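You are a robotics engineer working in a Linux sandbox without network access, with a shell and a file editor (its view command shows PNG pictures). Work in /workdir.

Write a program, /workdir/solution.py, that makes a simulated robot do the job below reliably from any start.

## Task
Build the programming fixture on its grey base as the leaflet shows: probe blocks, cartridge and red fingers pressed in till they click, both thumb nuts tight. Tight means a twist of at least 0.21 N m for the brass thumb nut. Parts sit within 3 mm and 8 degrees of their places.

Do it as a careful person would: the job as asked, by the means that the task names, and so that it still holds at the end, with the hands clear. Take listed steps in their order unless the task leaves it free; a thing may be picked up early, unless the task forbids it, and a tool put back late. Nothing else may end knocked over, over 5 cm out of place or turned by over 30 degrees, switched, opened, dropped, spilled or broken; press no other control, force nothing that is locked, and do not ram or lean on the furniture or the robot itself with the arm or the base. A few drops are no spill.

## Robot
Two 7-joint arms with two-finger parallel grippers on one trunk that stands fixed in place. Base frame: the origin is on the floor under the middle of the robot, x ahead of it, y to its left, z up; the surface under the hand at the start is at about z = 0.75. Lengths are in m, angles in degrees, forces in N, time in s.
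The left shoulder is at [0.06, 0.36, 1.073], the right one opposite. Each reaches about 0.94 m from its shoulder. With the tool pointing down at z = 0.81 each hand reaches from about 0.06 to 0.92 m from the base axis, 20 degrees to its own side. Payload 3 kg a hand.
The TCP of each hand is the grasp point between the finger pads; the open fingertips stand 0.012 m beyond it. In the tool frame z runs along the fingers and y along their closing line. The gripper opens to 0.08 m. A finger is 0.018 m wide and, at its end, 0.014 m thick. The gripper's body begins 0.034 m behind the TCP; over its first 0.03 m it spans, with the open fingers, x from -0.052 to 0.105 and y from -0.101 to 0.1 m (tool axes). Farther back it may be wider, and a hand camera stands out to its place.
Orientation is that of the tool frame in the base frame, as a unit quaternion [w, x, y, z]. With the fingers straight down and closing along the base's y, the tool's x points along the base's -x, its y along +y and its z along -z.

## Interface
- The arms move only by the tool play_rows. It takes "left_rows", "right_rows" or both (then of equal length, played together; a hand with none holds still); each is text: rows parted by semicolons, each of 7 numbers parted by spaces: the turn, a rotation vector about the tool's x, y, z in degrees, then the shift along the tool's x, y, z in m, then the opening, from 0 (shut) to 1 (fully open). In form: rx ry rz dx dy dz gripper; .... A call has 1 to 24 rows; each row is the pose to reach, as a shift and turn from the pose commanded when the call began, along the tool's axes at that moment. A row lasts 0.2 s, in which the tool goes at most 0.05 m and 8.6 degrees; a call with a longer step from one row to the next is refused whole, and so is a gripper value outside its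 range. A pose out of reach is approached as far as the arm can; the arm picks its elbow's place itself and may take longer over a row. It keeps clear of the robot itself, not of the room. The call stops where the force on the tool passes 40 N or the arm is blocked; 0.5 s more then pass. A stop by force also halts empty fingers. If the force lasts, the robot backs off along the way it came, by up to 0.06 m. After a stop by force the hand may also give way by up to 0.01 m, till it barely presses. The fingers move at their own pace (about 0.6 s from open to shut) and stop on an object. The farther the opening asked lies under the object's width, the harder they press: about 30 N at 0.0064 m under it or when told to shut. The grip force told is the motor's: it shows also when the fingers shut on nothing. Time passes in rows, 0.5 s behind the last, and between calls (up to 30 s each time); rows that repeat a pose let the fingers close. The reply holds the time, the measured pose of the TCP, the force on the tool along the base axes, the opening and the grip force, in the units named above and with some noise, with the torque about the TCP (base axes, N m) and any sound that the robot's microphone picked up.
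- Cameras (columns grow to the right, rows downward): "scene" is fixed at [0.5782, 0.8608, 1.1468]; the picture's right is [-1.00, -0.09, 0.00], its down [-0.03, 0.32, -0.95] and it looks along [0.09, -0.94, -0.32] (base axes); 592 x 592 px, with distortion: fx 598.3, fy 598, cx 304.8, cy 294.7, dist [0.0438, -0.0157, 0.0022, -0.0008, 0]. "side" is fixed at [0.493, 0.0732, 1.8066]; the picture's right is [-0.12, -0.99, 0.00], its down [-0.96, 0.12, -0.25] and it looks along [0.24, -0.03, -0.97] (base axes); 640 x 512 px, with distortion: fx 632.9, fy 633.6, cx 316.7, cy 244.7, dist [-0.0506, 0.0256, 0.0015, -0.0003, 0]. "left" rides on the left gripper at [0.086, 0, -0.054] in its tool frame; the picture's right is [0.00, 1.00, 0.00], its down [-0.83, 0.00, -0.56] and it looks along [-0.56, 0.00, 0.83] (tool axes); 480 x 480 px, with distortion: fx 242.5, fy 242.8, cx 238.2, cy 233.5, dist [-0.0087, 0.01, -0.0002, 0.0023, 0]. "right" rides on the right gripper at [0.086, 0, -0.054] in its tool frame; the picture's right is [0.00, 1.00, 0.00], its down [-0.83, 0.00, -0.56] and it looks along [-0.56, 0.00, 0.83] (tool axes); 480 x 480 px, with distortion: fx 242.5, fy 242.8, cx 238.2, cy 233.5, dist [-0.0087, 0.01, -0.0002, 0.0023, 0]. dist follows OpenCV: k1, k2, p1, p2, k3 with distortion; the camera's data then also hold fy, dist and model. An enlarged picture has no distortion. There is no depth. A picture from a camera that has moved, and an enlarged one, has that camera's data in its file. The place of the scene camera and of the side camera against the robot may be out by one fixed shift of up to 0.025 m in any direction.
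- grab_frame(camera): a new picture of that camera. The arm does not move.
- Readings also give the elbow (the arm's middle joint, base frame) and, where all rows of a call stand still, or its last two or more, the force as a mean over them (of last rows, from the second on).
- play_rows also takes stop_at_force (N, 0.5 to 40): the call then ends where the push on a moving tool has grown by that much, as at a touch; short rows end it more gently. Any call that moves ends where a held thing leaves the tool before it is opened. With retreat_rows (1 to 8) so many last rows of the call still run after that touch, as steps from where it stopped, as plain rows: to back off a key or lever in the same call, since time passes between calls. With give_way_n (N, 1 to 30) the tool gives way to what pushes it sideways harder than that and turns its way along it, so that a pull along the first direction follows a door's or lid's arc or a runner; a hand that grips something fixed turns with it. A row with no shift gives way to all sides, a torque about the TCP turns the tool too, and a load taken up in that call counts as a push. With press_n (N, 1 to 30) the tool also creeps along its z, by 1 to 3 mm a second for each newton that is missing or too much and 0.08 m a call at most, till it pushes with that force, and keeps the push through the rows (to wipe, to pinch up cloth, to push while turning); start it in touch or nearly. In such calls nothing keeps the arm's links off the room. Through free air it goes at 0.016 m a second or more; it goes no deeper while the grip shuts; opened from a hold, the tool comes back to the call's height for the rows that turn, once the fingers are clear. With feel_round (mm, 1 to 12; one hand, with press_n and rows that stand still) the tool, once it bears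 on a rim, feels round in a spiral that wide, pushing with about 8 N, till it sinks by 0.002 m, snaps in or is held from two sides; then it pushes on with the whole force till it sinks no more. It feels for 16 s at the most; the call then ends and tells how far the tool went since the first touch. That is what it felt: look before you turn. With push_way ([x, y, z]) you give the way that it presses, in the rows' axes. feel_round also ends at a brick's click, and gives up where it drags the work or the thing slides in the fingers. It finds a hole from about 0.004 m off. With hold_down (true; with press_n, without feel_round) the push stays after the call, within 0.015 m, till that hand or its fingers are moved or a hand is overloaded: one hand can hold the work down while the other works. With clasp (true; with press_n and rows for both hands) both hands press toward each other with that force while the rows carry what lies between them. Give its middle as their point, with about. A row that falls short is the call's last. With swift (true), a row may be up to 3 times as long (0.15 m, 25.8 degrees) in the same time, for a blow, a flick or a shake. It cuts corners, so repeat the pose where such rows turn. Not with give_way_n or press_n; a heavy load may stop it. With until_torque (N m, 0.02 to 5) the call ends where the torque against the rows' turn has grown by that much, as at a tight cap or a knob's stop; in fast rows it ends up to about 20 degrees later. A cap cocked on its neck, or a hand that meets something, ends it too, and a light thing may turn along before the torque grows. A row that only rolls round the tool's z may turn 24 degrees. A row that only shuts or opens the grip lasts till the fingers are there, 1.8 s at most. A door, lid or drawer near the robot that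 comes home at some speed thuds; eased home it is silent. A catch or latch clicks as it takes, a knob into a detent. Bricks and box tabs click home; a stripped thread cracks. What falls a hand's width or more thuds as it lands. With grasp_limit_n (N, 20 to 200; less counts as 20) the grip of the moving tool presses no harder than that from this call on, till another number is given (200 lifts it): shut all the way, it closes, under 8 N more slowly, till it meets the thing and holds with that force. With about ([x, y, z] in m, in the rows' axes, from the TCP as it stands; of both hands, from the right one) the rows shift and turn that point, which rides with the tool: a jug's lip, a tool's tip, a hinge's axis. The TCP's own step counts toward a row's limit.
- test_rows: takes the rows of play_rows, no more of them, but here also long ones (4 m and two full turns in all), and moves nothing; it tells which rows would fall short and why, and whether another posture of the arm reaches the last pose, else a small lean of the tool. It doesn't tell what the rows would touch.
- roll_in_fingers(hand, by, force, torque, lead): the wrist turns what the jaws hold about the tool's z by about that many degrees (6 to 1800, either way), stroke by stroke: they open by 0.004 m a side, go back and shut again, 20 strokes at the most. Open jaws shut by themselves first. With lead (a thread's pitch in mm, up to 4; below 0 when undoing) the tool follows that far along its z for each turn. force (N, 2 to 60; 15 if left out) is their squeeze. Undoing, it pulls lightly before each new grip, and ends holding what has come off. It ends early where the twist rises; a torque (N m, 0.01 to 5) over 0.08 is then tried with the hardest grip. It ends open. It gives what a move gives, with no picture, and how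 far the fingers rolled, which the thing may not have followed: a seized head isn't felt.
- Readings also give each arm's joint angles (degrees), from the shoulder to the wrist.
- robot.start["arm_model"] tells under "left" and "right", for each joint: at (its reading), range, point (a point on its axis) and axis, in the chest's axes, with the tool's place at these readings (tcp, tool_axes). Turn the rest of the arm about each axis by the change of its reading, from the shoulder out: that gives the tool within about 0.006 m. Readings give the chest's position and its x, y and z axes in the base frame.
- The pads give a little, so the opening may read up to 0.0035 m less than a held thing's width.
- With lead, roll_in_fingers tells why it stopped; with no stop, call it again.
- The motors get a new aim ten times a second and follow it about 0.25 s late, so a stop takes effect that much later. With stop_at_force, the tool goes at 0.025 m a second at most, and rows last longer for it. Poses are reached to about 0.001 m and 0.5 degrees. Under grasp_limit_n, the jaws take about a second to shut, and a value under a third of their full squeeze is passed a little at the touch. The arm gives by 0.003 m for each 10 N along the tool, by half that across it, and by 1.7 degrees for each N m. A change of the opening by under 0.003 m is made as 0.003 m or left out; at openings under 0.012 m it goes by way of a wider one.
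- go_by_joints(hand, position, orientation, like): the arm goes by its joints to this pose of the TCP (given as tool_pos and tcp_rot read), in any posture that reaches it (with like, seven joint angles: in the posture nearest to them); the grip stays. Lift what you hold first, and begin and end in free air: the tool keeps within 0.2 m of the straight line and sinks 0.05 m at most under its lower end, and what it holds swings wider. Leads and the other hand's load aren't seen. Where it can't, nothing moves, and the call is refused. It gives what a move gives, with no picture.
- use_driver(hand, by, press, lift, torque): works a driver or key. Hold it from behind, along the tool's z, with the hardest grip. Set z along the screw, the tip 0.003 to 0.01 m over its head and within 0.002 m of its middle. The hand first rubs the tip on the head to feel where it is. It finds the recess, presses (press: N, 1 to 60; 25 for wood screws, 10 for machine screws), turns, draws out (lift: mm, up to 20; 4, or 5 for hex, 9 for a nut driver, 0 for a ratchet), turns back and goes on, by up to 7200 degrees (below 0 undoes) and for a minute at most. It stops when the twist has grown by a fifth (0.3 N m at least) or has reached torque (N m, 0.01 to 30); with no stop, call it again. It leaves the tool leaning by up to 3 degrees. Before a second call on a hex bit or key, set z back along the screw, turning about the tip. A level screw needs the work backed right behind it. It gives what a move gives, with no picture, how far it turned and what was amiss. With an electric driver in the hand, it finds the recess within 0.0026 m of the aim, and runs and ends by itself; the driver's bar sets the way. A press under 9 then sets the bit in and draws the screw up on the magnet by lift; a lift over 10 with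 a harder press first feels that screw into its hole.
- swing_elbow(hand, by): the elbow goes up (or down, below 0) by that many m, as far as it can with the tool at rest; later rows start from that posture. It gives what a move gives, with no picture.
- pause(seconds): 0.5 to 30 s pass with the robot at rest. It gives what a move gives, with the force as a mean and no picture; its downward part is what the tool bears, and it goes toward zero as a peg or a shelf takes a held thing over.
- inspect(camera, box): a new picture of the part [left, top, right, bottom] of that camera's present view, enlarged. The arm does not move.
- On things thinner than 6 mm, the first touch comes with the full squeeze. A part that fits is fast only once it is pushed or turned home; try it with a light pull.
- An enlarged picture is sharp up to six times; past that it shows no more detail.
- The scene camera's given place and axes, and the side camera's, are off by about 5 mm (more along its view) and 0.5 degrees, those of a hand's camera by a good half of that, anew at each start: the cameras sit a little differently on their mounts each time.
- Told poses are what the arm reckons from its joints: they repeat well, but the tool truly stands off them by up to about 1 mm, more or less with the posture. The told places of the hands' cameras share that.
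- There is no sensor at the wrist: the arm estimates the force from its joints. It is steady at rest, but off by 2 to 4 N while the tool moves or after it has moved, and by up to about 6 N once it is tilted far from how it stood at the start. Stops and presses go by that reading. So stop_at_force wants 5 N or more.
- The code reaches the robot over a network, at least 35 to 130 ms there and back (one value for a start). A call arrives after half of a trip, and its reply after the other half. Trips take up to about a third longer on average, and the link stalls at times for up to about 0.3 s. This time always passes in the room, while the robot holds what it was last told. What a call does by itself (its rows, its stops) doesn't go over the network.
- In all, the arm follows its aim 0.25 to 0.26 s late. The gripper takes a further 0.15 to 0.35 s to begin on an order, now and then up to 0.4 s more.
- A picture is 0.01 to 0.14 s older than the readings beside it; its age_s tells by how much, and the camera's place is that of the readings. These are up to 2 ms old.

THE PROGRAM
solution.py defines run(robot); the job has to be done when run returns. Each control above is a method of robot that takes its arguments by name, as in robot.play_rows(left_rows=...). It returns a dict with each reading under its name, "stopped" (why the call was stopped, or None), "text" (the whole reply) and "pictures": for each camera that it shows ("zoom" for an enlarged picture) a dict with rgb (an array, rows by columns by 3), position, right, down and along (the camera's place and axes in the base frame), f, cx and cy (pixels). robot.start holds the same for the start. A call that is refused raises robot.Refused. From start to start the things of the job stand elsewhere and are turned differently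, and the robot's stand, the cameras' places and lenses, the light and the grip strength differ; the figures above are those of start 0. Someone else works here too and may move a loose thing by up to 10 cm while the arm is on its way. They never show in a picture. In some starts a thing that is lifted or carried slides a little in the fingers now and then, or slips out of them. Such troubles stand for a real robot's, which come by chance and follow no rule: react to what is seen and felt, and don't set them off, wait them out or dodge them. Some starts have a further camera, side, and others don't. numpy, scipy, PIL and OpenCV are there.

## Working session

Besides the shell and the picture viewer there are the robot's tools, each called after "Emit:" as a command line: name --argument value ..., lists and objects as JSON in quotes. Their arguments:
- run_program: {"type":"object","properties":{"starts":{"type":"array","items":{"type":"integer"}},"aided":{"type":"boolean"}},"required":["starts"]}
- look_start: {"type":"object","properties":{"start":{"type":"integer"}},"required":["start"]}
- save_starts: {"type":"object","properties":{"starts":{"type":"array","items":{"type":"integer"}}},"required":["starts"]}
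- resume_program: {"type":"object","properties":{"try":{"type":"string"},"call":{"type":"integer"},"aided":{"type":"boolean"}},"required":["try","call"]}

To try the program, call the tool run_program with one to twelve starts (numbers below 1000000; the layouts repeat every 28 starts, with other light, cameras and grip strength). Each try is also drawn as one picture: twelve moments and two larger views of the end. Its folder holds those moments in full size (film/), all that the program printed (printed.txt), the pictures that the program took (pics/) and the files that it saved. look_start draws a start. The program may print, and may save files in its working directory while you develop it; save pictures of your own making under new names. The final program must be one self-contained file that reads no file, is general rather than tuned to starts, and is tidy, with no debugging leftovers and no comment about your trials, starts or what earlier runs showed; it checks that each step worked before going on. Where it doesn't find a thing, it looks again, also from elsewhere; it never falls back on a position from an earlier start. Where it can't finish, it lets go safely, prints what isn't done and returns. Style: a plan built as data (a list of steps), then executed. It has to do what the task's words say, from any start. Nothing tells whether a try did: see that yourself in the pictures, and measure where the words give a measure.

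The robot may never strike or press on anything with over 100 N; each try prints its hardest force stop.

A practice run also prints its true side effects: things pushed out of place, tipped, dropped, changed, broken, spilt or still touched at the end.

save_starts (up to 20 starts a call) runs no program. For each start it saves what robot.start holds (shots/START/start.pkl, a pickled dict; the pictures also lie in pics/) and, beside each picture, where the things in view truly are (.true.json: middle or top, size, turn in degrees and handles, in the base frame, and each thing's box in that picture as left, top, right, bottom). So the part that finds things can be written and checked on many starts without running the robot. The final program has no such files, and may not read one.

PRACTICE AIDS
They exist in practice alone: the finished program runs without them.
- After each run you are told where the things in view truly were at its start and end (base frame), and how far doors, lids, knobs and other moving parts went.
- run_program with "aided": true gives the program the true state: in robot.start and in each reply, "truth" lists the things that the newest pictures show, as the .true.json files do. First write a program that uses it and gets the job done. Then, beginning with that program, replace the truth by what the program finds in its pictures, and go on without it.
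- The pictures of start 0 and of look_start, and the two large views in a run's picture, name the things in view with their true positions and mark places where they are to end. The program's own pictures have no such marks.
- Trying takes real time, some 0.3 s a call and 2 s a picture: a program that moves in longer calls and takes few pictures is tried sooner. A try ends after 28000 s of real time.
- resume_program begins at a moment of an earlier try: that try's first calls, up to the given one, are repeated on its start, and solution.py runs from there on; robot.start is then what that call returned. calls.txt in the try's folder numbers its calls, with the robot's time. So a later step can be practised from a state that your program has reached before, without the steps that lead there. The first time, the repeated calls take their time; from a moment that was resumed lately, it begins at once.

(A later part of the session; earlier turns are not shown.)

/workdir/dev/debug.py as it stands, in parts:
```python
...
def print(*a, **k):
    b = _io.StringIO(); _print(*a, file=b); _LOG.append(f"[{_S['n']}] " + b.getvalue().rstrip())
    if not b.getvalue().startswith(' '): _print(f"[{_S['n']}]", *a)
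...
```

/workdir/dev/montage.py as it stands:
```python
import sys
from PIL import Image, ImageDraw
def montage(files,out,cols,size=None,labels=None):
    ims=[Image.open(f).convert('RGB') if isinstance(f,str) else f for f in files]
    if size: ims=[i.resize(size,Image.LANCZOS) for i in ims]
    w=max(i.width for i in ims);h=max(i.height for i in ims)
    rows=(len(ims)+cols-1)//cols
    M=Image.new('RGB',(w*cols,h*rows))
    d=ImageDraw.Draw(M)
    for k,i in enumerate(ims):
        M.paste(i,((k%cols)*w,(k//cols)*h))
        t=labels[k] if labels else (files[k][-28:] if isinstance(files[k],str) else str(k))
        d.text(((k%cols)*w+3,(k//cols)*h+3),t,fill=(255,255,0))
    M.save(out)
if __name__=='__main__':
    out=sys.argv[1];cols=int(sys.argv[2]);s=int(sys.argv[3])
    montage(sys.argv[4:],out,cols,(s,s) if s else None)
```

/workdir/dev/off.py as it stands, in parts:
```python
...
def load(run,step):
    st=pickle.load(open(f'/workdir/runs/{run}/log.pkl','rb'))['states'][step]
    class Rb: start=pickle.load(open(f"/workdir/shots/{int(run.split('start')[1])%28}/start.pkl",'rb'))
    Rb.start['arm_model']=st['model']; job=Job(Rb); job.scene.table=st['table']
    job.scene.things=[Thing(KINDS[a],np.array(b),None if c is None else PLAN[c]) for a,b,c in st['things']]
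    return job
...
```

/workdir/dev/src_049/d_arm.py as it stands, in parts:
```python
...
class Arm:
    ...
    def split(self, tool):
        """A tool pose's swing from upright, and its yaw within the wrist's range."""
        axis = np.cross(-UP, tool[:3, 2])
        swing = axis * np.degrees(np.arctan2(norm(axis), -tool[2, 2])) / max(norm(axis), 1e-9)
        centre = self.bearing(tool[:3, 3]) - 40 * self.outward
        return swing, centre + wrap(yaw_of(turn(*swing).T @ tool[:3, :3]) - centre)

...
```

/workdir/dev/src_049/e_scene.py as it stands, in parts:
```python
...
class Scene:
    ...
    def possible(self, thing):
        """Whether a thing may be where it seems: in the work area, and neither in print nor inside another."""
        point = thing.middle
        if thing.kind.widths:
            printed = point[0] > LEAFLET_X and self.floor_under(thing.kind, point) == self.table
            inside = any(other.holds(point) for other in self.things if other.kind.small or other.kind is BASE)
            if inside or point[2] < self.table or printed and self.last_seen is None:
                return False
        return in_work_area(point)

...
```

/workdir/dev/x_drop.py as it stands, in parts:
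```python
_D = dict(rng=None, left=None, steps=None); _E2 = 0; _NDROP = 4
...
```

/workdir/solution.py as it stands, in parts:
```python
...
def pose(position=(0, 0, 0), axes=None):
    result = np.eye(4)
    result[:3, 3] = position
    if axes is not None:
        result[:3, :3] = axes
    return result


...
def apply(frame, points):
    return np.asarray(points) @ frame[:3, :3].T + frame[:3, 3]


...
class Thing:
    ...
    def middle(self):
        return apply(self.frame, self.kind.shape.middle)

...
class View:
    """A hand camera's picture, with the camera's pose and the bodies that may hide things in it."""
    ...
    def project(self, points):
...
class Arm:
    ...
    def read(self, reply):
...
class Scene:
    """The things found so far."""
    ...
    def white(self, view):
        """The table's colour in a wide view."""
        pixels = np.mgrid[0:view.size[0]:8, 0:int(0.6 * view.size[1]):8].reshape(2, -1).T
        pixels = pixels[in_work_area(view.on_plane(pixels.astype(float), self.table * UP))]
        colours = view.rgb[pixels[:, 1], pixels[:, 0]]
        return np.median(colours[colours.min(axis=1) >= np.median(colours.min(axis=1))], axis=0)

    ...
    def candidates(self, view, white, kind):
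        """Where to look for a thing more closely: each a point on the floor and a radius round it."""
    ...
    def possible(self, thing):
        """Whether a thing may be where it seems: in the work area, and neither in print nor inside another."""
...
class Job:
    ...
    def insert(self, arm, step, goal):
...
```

View /workdir/runs/049_start86/film.png

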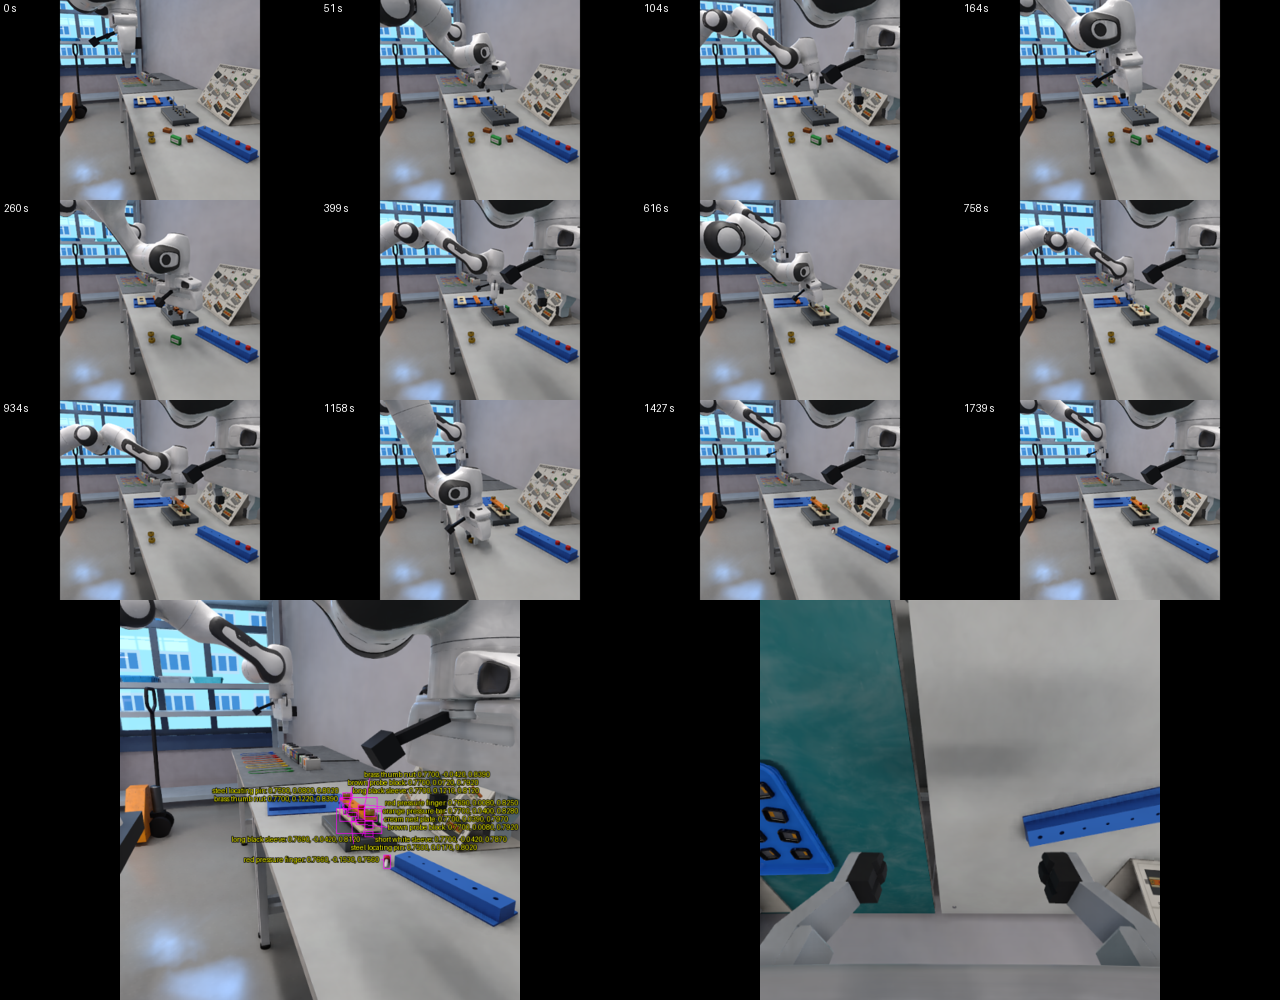

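```bash
cd /workdir && ls runs/049_start86; ls runs/049_start86/pics | grep png | sort -n | tail -75 | tr '\n' ' '; echo; sed -n 995,1075p runs/049_start86/calls.txt | cut -c1-110; cat dev/show.py; cat dev/t_find.py | head -80
```

```text
calls.txt
film
film.png
pics
printed.txt
solution.py
886_zoom.png 891_zoom.png 900_zoom.png 972_zoom.png 977_zoom.png 980_zoom.png 984_zoom.png 987_zoom.png 989_zoom.png 994_zoom.png 999_zoom.png 1085_zoom.png 1091_zoom.png 1094_zoom.png 1097_zoom.png 1102_zoom.png 1104_zoom.png 1110_right.png 1113_right.png 1117_right.png 1120_right.png 1124_left.png 1128_right.png 1133_left.png 1137_right.png 1141_left.png 1146_zoom.png 1149_zoom.png 1152_zoom.png 1160_zoom.png 1162_zoom.png 1166_zoom.png 1169_zoom.png 1178_zoom.png 1184_zoom.png 1187_right.png 1191_right.png 1195_right.png 1198_right.png 1202_left.png 1206_right.png 1210_left.png 1214_right.png 1218_left.png 1221_left.png 1224_left.png 1228_left.png 1232_right.png 1237_left.png 1241_right.png 1245_left.png 1249_right.png 1253_left.png 1256_left.png 1259_left.png 1263_left.png 1267_right.png 1271_left.png 1275_right.png 1279_left.png 1284_right.png 1288_left.png 1291_left.png 1294_left.png 1298_left.png 1302_right.png 1306_left.png 1310_right.png 1314_left.png 1318_right.png 1322_left.png 1325_zoom.png 1326_zoom.png 1327_zoom.png 1328_zoom.png 
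995 1320.8 s play_rows
996 1323.4 s play_rows
997 1324.2 s play_rows
998 1325.9 s play_rows
999 1330.1 s play_rows
1000 1332.2 s play_rows
1001 1337.0 s play_rows
1002 1339.8 s play_rows
1003 1340.6 s play_rows
1004 1342.2 s play_rows
1005 1343.4 s play_rows
1006 1345.0 s play_rows
1007 1346.5 s play_rows
1008 1347.3 s play_rows
1009 1348.9 s play_rows
1010 1349.9 s play_rows
1011 1351.5 s play_rows
1012 1352.3 s play_rows
1013 1354.0 s play_rows
1014 1355.0 s play_rows
1015 1356.4 s play_rows
1016 1357.2 s play_rows
1017 1358.7 s play_rows
1018 1360.8 s play_rows
1019 1362.3 s play_rows
1020 1363.9 s play_rows
1021 1365.0 s pause
1022 1365.2 s inspect
1023 1370.6 s play_rows
1024 1372.2 s play_rows
1025 1373.4 s play_rows
1026 1374.6 s pause
1027 1375.7 s pause
1028 1375.9 s inspect
1029 1378.0 s play_rows
1030 1379.1 s pause
1031 1379.2 s inspect
1032 1380.5 s play_rows
1033 1381.6 s pause
1034 1381.7 s inspect
1035 1382.6 s play_rows
1036 1383.5 s play_rows
1037 1384.3 s play_rows
1038 1386.0 s play_rows
1039 1386.1 s inspect
1040 1388.6 s play_rows
1041 1388.7 s inspect
1042 1390.2 s play_rows
1043 1393.2 s play_rows
1044 1394.4 s play_rows
1045 1395.5 s play_rows
1046 1396.6 s pause
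1047 1396.7 s grab_frame
1048 1400.0 s play_rows
1049 1401.2 s pause
1050 1401.3 s grab_frame
1051 1406.0 s play_rows
1052 1407.0 s play_rows
1053 1408.1 s pause
1054 1408.2 s grab_frame
1055 1410.3 s play_rows
1056 1411.5 s pause
1057 1411.6 s grab_frame
1058 1414.5 s play_rows
1059 1417.3 s play_rows
1060 1418.4 s pause
1061 1418.5 s grab_frame
1062 1421.4 s play_rows
1063 1423.6 s play_rows
1064 1424.7 s pause
1065 1424.9 s grab_frame
1066 1427.2 s play_rows
1067 1431.3 s play_rows
1068 1432.4 s pause
1069 1432.6 s grab_frame
1070 1436.0 s play_rows
1071 1438.0 s play_rows
1072 1439.2 s pause
1073 1439.3 s grab_frame
1074 1442.1 s play_rows
1075 1444.2 s play_rows
"""show.py RUN SIZE item...  (item: fit number, or cN for the picture of call N)"""
import sys; sys.path.insert(0,'/workdir/dev')
from montage import montage
from rl import *
os.path.exists('/workdir/dev/m.png') and os.remove('/workdir/dev/m.png')
R=Run(sys.argv[1]);F=R.fits;ims=[];lab=[];S=int(sys.argv[2])
for a in sys.argv[3:]:
    f=None if a[0]=='c' else F[int(a)];c=int(a[1:]) if f is None else f['call']
    c=min(R.views,key=lambda k:abs(k-c-0.1));im=R.rgb(c)
    if f:
        for u in f['px']: im[int(round(u[1])):int(round(u[1]))+(2 if S<450 else 1),int(round(u[0])):int(round(u[0]))+(2 if S<450 else 1)]=(255,0,255)
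    ims.append(Image.fromarray(im));lab.append(a if f is None else f"{a} c{c} {f['who']} {f['name']} {f['q']:.2f}")
montage(ims,'/workdir/dev/m.png',min(len(ims),1600//S),(S,S),lab)
"""benchmark of Scene.identify on logged search views. t_find.py make | run"""
import sys,os; sys.path.insert(0,'/workdir/dev')
os.environ['OMP_NUM_THREADS']='1'; os.environ['OPENBLAS_NUM_THREADS']='1'
from rl import *
import core; from core import *
from multiprocessing import Pool
cv2.setNumThreads(1)
K={k.name:k for k in KINDS}
if sys.argv[1]=='make':
    cases=[]; rng=np.random.default_rng(0)
    for r in sorted(glob.glob('/workdir/runs/04[034]_*')):
        R=Run(os.path.basename(r)); calls={}
        for f in R.fits:
            if f['who']=='identify' and f['call']>135 and K[f['name']].small: calls.setdefault(f['call'],[]).append(f)
        pos={};neg=[]
        for c,fs in calls.items():
            if c not in R.files: continue
            f=fs[0]; k=K[f['name']]; p=json.load(open(R.files[c][:-4]+'.json')); p['rgb']=np.zeros((4,4,3)); p.setdefault('f',p.get('fx'))
            v=View(p,R.views[c]['camera']); n=Image.open(R.files[c]).size[0]; fl=f['guess'][2,3]+k.shank*MM
            pt=v.on_plane(np.array([n/2,n/2]),(f['guess'][2,3]+k.shape.middle[2])*UP)[0]; half=n/2/v.scale(pt); pt[2]=fl
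            rad=0.032 if half>0.044 else 0.008+k.shape.size.max()/10
            known=[apply(T,k.shape.middle) for nm,T in R.views[c]['things'] if nm==k.name]
            lost=[t for t in f['truth'] if all(norm(m-t['centre'])>0.008 for m in known)]
            hit=[t for t in lost if abs(v.project(np.array(t['centre']))-n/2).max()<rad*v.scale(pt)*0.95]
            b=max(fs,key=lambda f:f['q']); old=(b['q'],apply(b['T'],k.shape.middle))
            case=(os.path.basename(r),c,k.name,pt,rad,[t['centre'] for t in lost],bool(hit),old)
            if hit: pos.setdefault(tuple(np.round(hit[0]['centre'],2)),[]).append(case)
            else: neg.append(case)
        for v in pos.values(): cases+=v[:5]
        cases+=[neg[i] for i in rng.permutation(len(neg))[:12]]
    pickle.dump(cases,open('/workdir/dev/find.pkl','wb')); print(len(cases),sum(c[6] for c in cases)); sys.exit()
cases=pickle.load(open('/workdir/dev/find.pkl','rb')); _R={}
def one(case):
    r,c,name,pt,rad,lost,hit,old=case
    if r not in _R: _R.clear(); _R[r]=Run(r)
    R=_R[r]; k=K[name]; S=Scene(); S.things=[Thing(K[n],T) for n,T in R.views[c]['things']]; S.table=S.all(BASE)[0].frame[2,3]; S.last_seen=pt
    class A: load=None; look_at=staticmethod(lambda *a: R.view(c))
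    t=Thing(k,pose(pt-k.shank*MM*UP,turn(z=-90))); q=S.identify(A,t,pt,rad)
    return q*S.possible(t),t.middle
def report(res):
    good=np.array([bool(c[5]) and norm(np.array(c[5])-m).min()<0.022 for c,(q,m) in zip(cases,res)]); q=np.array([x[0] for x in res]); hit=np.array([c[6] for c in cases])
    for th in (0.5,0.6,0.7,0.8): print(th,'found',(good&hit&(q>th)).sum(),'of',hit.sum(),'false',(~good&(q>th)).sum(),'of',len(q))
    obj={}
    for c,g,x in zip(cases,good,q):
        if c[6]: 
            p=min(c[5],key=lambda p:norm(p-c[3])); obj.setdefault((c[0][1:3]+'_'+c[0][-2:],c[2][:5],tuple(int(round(v*100)) for v in p)),[]).append(x*g)
    print('objects',len(obj),'missed',[(*k,len(v),round(max(v),2).item()) for k,v in obj.items() if max(v)<0.55])
if sys.argv[1]=='old': report([c[7] for c in cases])
else:
    with Pool(2) as P: res=P.map(one,cases,25)
    pickle.dump(res,open('/workdir/dev/find_res.pkl','wb')); report(res)
```

```bash
cd /workdir
python3 - <<'EOF'
import sys,json; sys.path.insert(0,'dev'); sys.path.insert(0,'.')
import numpy as np
from PIL import Image
from montage import montage
import solution as S
ims=[];lab=[]
for n in ['1110_right','1113_right','1117_right','1120_right','1128_right','1187_right','1191_right','1195_right']:
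    p=json.load(open(f'runs/049_start86/pics/{n}.json')); im=Image.open(f'runs/049_start86/pics/{n}.png').convert('RGB')
    p['rgb']=np.array(im); p.setdefault('f',p.get('fx'))
    cam=S.pose(p['position'],np.transpose([p['right'],p['down'],p['along']]))
    v=S.View(p,cam); u=v.project(np.array([0.766,-0.153,0.756]))
    print(n,u)
    u=np.ravel(u)
    ims.append(im.crop((int(u[0]-50),int(u[1]-50),int(u[0]+50),int(u[1]+50))).resize((400,400),Image.NEAREST)); lab.append(n)
montage(ims,'dev/m.png',4,(400,400),lab)
EOF
```

```text
1110_right [ 90.33042175 107.16679661]
1113_right [361.90447228  50.12202981]
1117_right [146.76587108 259.65484024]
1120_right [243.56312614 232.75672602]
1128_right [326.20901682 262.53580141]
1187_right [ 88.14254501 110.02020582]
1191_right [361.74616279  50.67418776]
1195_right [147.0897679 258.9393552]
```

View /workdir/dev/m.png

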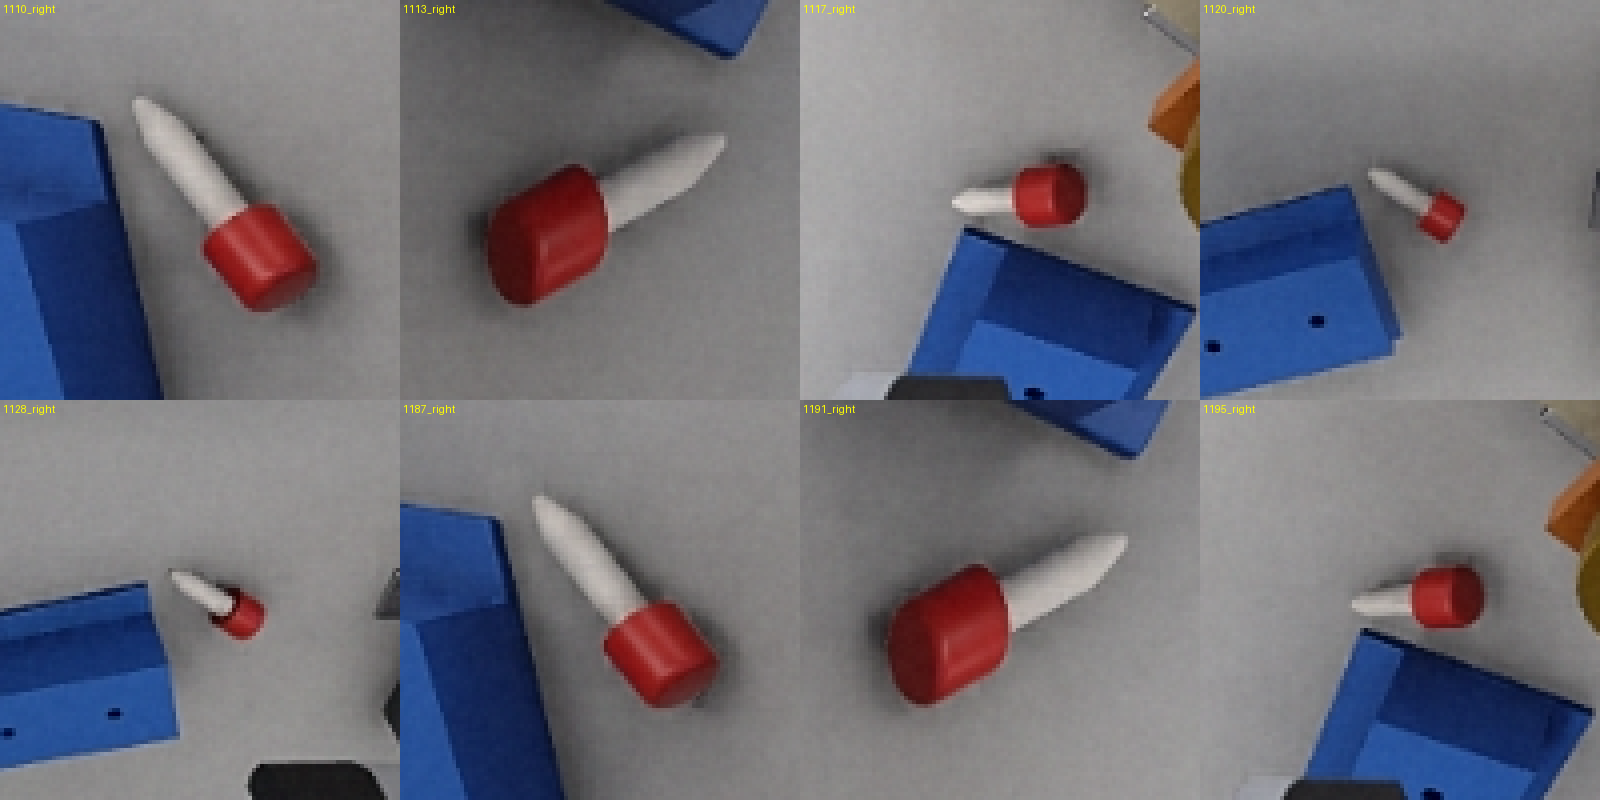

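```bash
cd /workdir && python3 - <<'EOF'
import sys,json; sys.path.insert(0,'.')
import numpy as np
from PIL import Image
import solution as S
for n in ['1110_right','1113_right','1117_right','1120_right','1128_right']:
    p=json.load(open(f'runs/049_start86/pics/{n}.json')); im=Image.open(f'runs/049_start86/pics/{n}.png').convert('RGB')
    p['rgb']=np.array(im); p.setdefault('f',p.get('fx'))
    v=S.View(p,S.pose(p['position'],np.transpose([p['right'],p['down'],p['along']])))
    sc=S.Scene(); sc.last_seen=np.array([.8,-.25,.78])
    for pt,r in sc.candidates(v,sc.white(v),S.FINGER):
        t=S.Thing(S.FINGER,S.pose(pt-0.025*S.UP))
        if abs(pt[0]-.766)<.03 and abs(pt[1]+.15)<.03: print(n,pt.round(3),round(r,4),'possible',sc.possible(t),t.middle.round(4))
EOF
cat dev/build.py; ls dev
```

```text
1110_right [ 0.771 -0.142  0.75 ] 0.0117 possible False [ 0.7713 -0.142   0.7435]
1113_right [ 0.77  -0.144  0.75 ] 0.0117 possible False [ 0.7701 -0.1443  0.7435]
1117_right [ 0.773 -0.142  0.75 ] 0.0117 possible False [ 0.7729 -0.1424  0.7435]
1120_right [ 0.771 -0.139  0.75 ] 0.0117 possible False [ 0.7708 -0.139   0.7435]
1128_right [ 0.772 -0.138  0.75 ] 0.0117 possible False [ 0.7724 -0.1376  0.7435]
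import sys,glob,pickle
s=''.join(open(f).read() for f in sorted(glob.glob('/workdir/src/*.py')))
open('/workdir/dev/core.py','w').write(s)
if len(sys.argv)>1:
    d=open('/workdir/dev/debug.py').read()
    if len(sys.argv)>3:
        st=pickle.load(open(f'/workdir/runs/{sys.argv[2]}/log.pkl','rb'))['states'][int(sys.argv[3])]
        d=d.replace('_RESUME = None',f"_RESUME = (({sys.argv[3]},{sys.argv[4] if len(sys.argv)>4 else 99}), {st!r})");print('resume at call',st['call'])
    s+=d
    if sys.argv[1].endswith('.py'): s+=open(sys.argv[1]).read()
open('/workdir/solution.py','w').write(s);compile(s,'s','exec')
basepos.py
build.py
cal.py
cal2.py
cal3.py
cal4.py
calls.sh
cj.sh
colours.py
core.py
cyc.py
debug.py
dips.py
ease.py
ed.py
fd.py
find.pkl
find_res.pkl
find_res_a.pkl
heights.py
land.pkl
lg.sh
lib0.py
m.png
m1.png
m2.png
m3.png
measure.py
measure2.py
mode.sh
montage.py
off.py
own.py
pics.py
pins.py
r_lib.py
r_pin.py
rl.py
show.py
side_0.png
side_12.png
side_18.png
side_24.png
side_6.png
slips.py
solution_049.py
src_040
src_045
src_048
src_049
src_before_cover
src_cover
t_find.py
t_land.py
t_map.py
t_pick.py
t_right.py
t_twin.py
t_up.py
tl.py
trace.py
v_find.py
v_find2.py
ver.sh
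x_68.py
x_bar.py
x_cal.py
x_drop.py
x_drops.py
x_fric.py
x_hold.py
x_mode.py
x_mode.txt
x_pin.py
x_press.py
x_roof.py
x_settle.py
```

```bash
cd /workdir && cat dev/x_drop.py; echo ------; cat dev/debug.py; echo -----; sed -n 1,166p src/d_arm.py | grep -n "def look_at" -A22
```

```text
_D = dict(rng=None, left=None, steps=None); _E2 = 0; _NDROP = 4
_play = Arm.play
def _p(self, rows, **o):
    if self.load and _D['left'] is not None and norm(rows[-1][:3, 3]) > 0.005:
        if _D['left'] < len(rows):
            k = _D['left']; _D['left'] = None; rows = (list(rows) + [rows[-1]] * 2)[:k + 2]; g = min((self.opening + 0.008) / 0.08, 1)
            text = ";".join(" ".join(f"{v:.5f}" for v in (*rotvec(r[:3, :3]), *r[:3, 3], g if i >= k else 0)) for i, r in enumerate(rows))
            self.read(self.robot.play_rows(**{f"{self.side}_rows": text}))
            rep = dict(self.set_opening(0)); print('DROP', self.load.kind.name, (self.tool[:3, 3] * 1e3).round()); rep['stopped'] = 'forced'
            return rep
        _D['left'] -= len(rows)
    return _play(self, rows, **o)
Arm.play = _p
_co = Job.carry_out
def _c(self, step):
    if _D['rng'] is None:
        _D['rng'] = np.random.default_rng(int(self.scene.table * 1e9)); _D['steps'] = set(_D['rng'].choice(17, _NDROP, replace=False).tolist())
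    i = PLAN.index(step); _D['left'] = int(_D['rng'].integers(1, 19)) if i in _D['steps'] else None; _D['steps'].discard(i)
    return _co(self, step)
Job.carry_out = _c
_enter = Job.enter
def _bad(arm):
    arm.look(); t = _S['truth']; t = t['things'] if isinstance(t, dict) else t
    return sum('pin' in x['name'] and x['tilt'] > 20 for x in t)
def _e(self, arm, step, goal):
    _enter(self, arm, step, goal)
    if not _E2 or PLAN.index(step) != 11 or sum(bool(p.step) for p in self.scene.all(PIN)) < 4: return
    _D['left'] = None; T = goal @ inverse(arm.held); how = -0.2
    for n in range(_E2):
        if _bad(arm): print('E2 landing', n, how); break
        arm.set_opening(arm.opening + SPARE); arm.move(raised(arm.tool, 0.02), 0.01)
        b = _bad(arm); arm.move(T, 0.005); arm.settle(T); arm.set_opening(0)
        if b: print('E2 release', n, how); break
        arm.move(raised(arm.tool, 0.012), 0.003); arm.settle(raised(T, 0.012))
        if _bad(arm): print('E2 regrip', n); break
        how = (1.5, -0.2)[n % 2]
        arm.glide(raised(arm.tool, T[2, 3] + how * MM - arm.tool[2, 3]), 1.2 * MM, stop_at_force=7)
    else: print('E2 none')
Job.enter = _e
_pr = print; _seen = {}
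def print(*a):
    s = ' '.join(map(str, a)); _seen[s] = _seen.get(s, 0) + 1
    _pr(' ' * (_seen[s] > 2 or 'forced' in s or 'slipped out' in s) + s)
------


# ======== debug hooks (development only)
import pickle as _pk, time as _time, traceback as _tb, sys as _sys, io as _io
np.set_printoptions(precision=2, suppress=True, linewidth=170)
_LOG = []; _FITS = []; _S = dict(n=0, truth=None, clock=0, job=None); _STATES = {}
_print = print
def print(*a, **k):
    b = _io.StringIO(); _print(*a, file=b); _LOG.append(f"[{_S['n']}] " + b.getvalue().rstrip())
    if not b.getvalue().startswith(' '): _print(f"[{_S['n']}]", *a)
def _log(*a): print(' ', *a)
def _pp(T): return f"{T[:3,3]*1e3} r{rotvec(T[:3,:3])}"
class _Robot:
    def __init__(s, r): s.r = r; s.start = r.start; s.Refused = r.Refused
    def __getattr__(s, name):
        def call(**kw):
            _S['n'] += 1
            rep = getattr(s.r, name)(**kw)
            if rep.get('truth'): _S['truth'] = rep['truth']
            if 'clock' in rep:
                _S['clock'] = rep['clock']
                side = kw.get('hand') or ('left' if 'left_rows' in kw else 'right' if 'right_rows' in kw else _S['job'].busy.side if _S['job'] and _S['job'].busy and ('heard' in rep['text']) else None)
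                if side:
                    extra = [l for l in rep['text'].split('\n') if not l.startswith(('left_', 'right_', 'chest', 'clock')) and 'joints allow' not in l]
                    opts = {k: (np.round(v, 2).tolist() if isinstance(v, list) else v) for k, v in kw.items() if not k.endswith('_rows')}
                    _log('  call', name[:4], side[0], len(kw.get(side + '_rows', '').split(';')), opts or '', 't', rep['clock'], np.array(rep[side + '_tool_pos']) * 1e3, 'F', rep[side + '_force'], *(['Tz', rep[side + '_ft_torque'][2]] if 'until_torque' in kw else []), 'o', rep[side + '_opening'], rep[side + '_grasp_force'], 'j4', rep[side + '_joint angles'][3], 'j7', rep[side + '_joint angles'][6], 'STOP' if rep['stopped'] else '', [l[:110] for l in extra if 'as much as was asked' not in l] or '')
            return rep
        return call
_fit = fit
def fit(views, shape, guess, freedom, prior=None, pivot=None, **kw):
    T, q = _fit(views, shape, guess, freedom, prior, pivot, **kw)
    name = next((k.name for k in KINDS if k.shape is shape), '?'); who = _sys._getframe(1).f_code.co_name
    ref = guess if prior is None else prior; ax = np.eye(3) if pivot is None else pivot[:3, :3]
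    m = apply(T, shape.middle); tr = ''; lift = 0.004 * T[:3, 2] * (name == 'probe block')
    th = _S['truth']; th = th.get('things') if isinstance(th, dict) else th
    c = [t for t in th or [] if name in t['name'] or name == 'red finger' and 'red' in t['name']]
    if c:
        t = min(c, key=lambda t: norm(m - t['centre'])); tr = f"true-err {(m + lift - t['centre'])*1e3} tilt {t['tilt']}"
    _log(f' fit#{len(_FITS)}', who, name, len(views), f'q={q:.2f}', m * 1e3, f'yaw {yaw_of(T):.2f} tilt {tilt_of(T):.1f}', 'd', ax.T @ (m - apply(ref, shape.middle)) * 1e3, ax.T @ rotvec(T[:3, :3] @ ref[:3, :3].T), tr)
    v = views[-1]; p, n = v.edges(shape, T)
    _FITS.append(dict(call=v.call, calls=[w.call for w in views], who=who, name=name, q=q, T=T, guess=guess, prior=prior, pivot=None if pivot is None else pivot.copy(), freedom=freedom, px=v.project(apply(T, p)).astype(np.float32), truth=c))
    return T, q
_VIEWS = {}
_view = Arm.view
def _v(self, picture):
    v = _view(self, picture); v.call = _S['n']
    _VIEWS[v.call] = dict(camera=v.camera, tool=self.tool.copy(), opening=self.opening, joints=self.joints, side=self.side, things=[(t.kind.name, t.frame) for t in _S['job'].scene.things], truth=_S['truth'])
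    return v
Arm.view = _v
_solve = solve_arm
def solve_arm(a, s, t):
    r = _solve(a, s, t); _log('calib', len(s), r and (_pp(inverse(TOLD_MOUNT) @ r[0]), r[1], _pp(r[2]))); return r
def _wrap(name, after=None):
    f = getattr(Job, name)
    def g(self, *a, **k):
        _S['job'] = self
        if name == 'carry_out':
            _log('=== step', PLAN.index(a[0]), a[0].kind.name, 'clock', _S['clock'], 'real', round(_time.time() - _T0))
            _STATES[PLAN.index(a[0])] = dict(call=_S['n'], last=None if self.scene.last_seen is None else self.scene.last_seen.tolist(), holes=[(KINDS.index(t.kind), t.frame.tolist()) for t in self.holes], model=self.robot.start['arm_model'], table=self.scene.table, busy=self.busy.side, things=[(KINDS.index(t.kind), t.frame.tolist(), PLAN.index(t.step) if t.step else None) for t in self.scene.things], arms={s: (x.mount.tolist(), x.anchor.tolist(), x.joint_errors.tolist()) for s, x in self.arms.items()})
        r = f(self, *a, **k)
        if after: after(self, r)
        return r
    setattr(Job, name, g)
def _routed(self, r):
    if not r[1]: _log("route none", r[0].middle * 1e3)
    for t in r[1:2] if r[1] else []:
        e = t.goal @ t.grasp
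        _log('route', r[0].middle * 1e3, t.arm.side, f'tilt {tilt_of(r[0].frame):.0f} final {r[2]} goal {t.goal[:3,3]*1e3} {tilt_of(t.goal):.0f} cost {t.cost:.1f} width {t.width} lean {np.degrees(np.arcsin(-e[2,0])):.0f} yaw {yaw_of(r[0].frame@t.grasp):.0f} -> {yaw_of(e):.0f} slack {t.arm.slack(e)*1e3:.0f} at', t.grasp[:3, 3] * 1e3)
_wrap('route', _routed); _wrap('carry_out'); _wrap('prepare', lambda s, r: _log('missing', [k.name for k in s.scene.missing()]))
_T0 = _time.time(); _run = run
_RESUME = None
def run(robot):
    robot = _Robot(robot)
    if _RESUME:
        k, st = _RESUME; _S['n'] = st['call']
        robot.start = dict(robot.pause(seconds=0.5)); robot.start['arm_model'] = st['model']; robot.start['pictures'] = {s: robot.grab_frame(camera=s)['pictures'][s] for s in ('left', 'right')}
        def prep(self):
            _S['job'] = self; self.scene.table = st['table']; self.busy = self.arms[st['busy']]
            self.scene.things = [Thing(KINDS[a], np.array(b), None if c is None else PLAN[c]) for a, b, c in st['things']]
            self.scene.last_seen = st.get('last') and np.array(st['last']); self.holes = [Thing(KINDS[a], np.array(b)) for a, b in st.get('holes', [])]
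            for s, (c, b, e) in st['arms'].items(): a = self.arms[s]; a.mount = np.array(c); a.anchor = np.array(b); a.joint_errors = np.array(e); a.wait()
        Job.prepare = prep; co = Job.carry_out
        un = Job.undone; Job.undone = lambda self: [s for s in un(self) if k[0] <= PLAN.index(s) <= k[1]]
    try: _run(robot)
    except Exception: print('CRASH', _tb.format_exc()[-900:])
    finally:
        _print('real', round(_time.time() - _T0))
        open('log.txt', 'w').write('\n'.join(_LOG) + '\n'); _pk.dump(dict(fits=_FITS, views=_VIEWS, states=_STATES), open('log.pkl', 'wb'))
-----
154:    def look_at(self, points, margin):
155-        """An enlarged view of the points, with a margin round them."""
156-        lens = View(self.robot.start["pictures"][self.side], self.tool @ self.mount)
157-        pixels = lens.project(np.reshape(points, (-1, 3))).clip(0, lens.size)
158-        low, high = pixels.min(axis=0), pixels.max(axis=0)
159-        half = (high - low).max() / 2 + margin * lens.scale(np.reshape(points, (-1, 3)).mean(axis=0))
160-        half = int(np.clip(half, 40, lens.size.min() / 2 - 4))
161-        u, v = ((low + high) / 2).clip(half, lens.size - half).astype(int).tolist()
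162-        reply = self.robot.inspect(camera=self.side, box=[u - half, v - half, u + half, v + half])
163-        return self.view(reply["pictures"]["zoom"])
164-
165-
```

```bash
cd /workdir && python3 - <<'EOF'
import sys,glob,os; sys.path.insert(0,'dev')
from PIL import Image
from montage import montage
ims=[];lab=[]
for s in (84,85,88,89,93):
    fs=sorted(glob.glob(f'runs/049_start{s}/pics/*_zoom.png'),key=lambda f:int(os.path.basename(f).split('_')[0]))[-4:]
    ims+=[Image.open(f).convert('RGB') for f in fs]; lab+=[f'{s} {os.path.basename(f)}' for f in fs]
montage(ims,'dev/m.png',8,(200,200),lab)
EOF
```

```text
(no output)
```

View /workdir/dev/m.png

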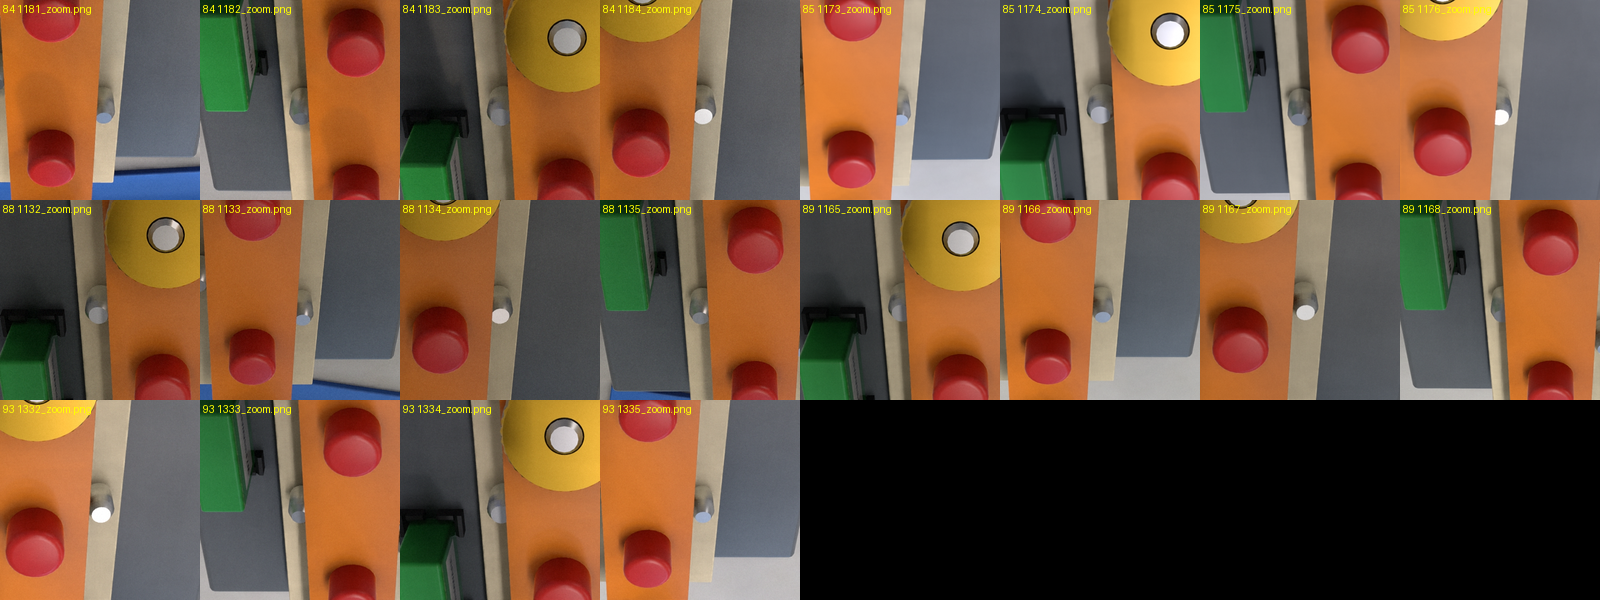

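```bash
cd /workdir && python3 - <<'EOF'
def sub(path, old, new):
    s = open(path).read()
    assert s.count(old) == 1, (path, old, s.count(old))
    open(path, "w").write(s.replace(old, new))
sub("src/e_scene.py",
'''        point = thing.middle
        if thing.kind.widths:
            printed''',
'''        point = apply(thing.frame, thing.kind.shape.solids[0].corners.mean(axis=0))
        if thing.kind.widths:
            printed''')
s=open('dev/x_drop.py').read()
s=s.replace("set(_D['rng'].choice(17, _NDROP, replace=False).tolist())","{15, 16, int(_D['rng'].choice([0, 1, 2, 6, 7, 8, 9, 13, 14]))}")
open('dev/x_drop2.py','w').write(s)
EOF
python3 dev/build.py dev/x_drop2.py && tail -c 300 solution.py
```

```text
e(raised(arm.tool, T[2, 3] + how * MM - arm.tool[2, 3]), 1.2 * MM, stop_at_force=7)
    else: print('E2 none')
Job.enter = _e
_pr = print; _seen = {}
def print(*a):
    s = ' '.join(map(str, a)); _seen[s] = _seen.get(s, 0) + 1
    _pr(' ' * (_seen[s] > 2 or 'forced' in s or 'slipped out' in s) + s)
```

```bash
cd /workdir && python3 - <<'EOF'
s=open('dev/debug.py').read()
old="def print(*a, **k):\n"
new="def print(*a, **k):\n    e = _sys.exc_info()[1]\n    if e is not None and not isinstance(e, Trouble) and 'Refused' not in type(e).__name__: a = (*a, 'CRASH', _tb.format_exc()[-900:])\n"
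assert s.count(old)==1
if 'exc_info' not in s: open('dev/debug.py','w').write(s.replace(old,new))
EOF
python3 dev/build.py dev/x_drop2.py && grep -c exc_info solution.py
```

```text
1
```

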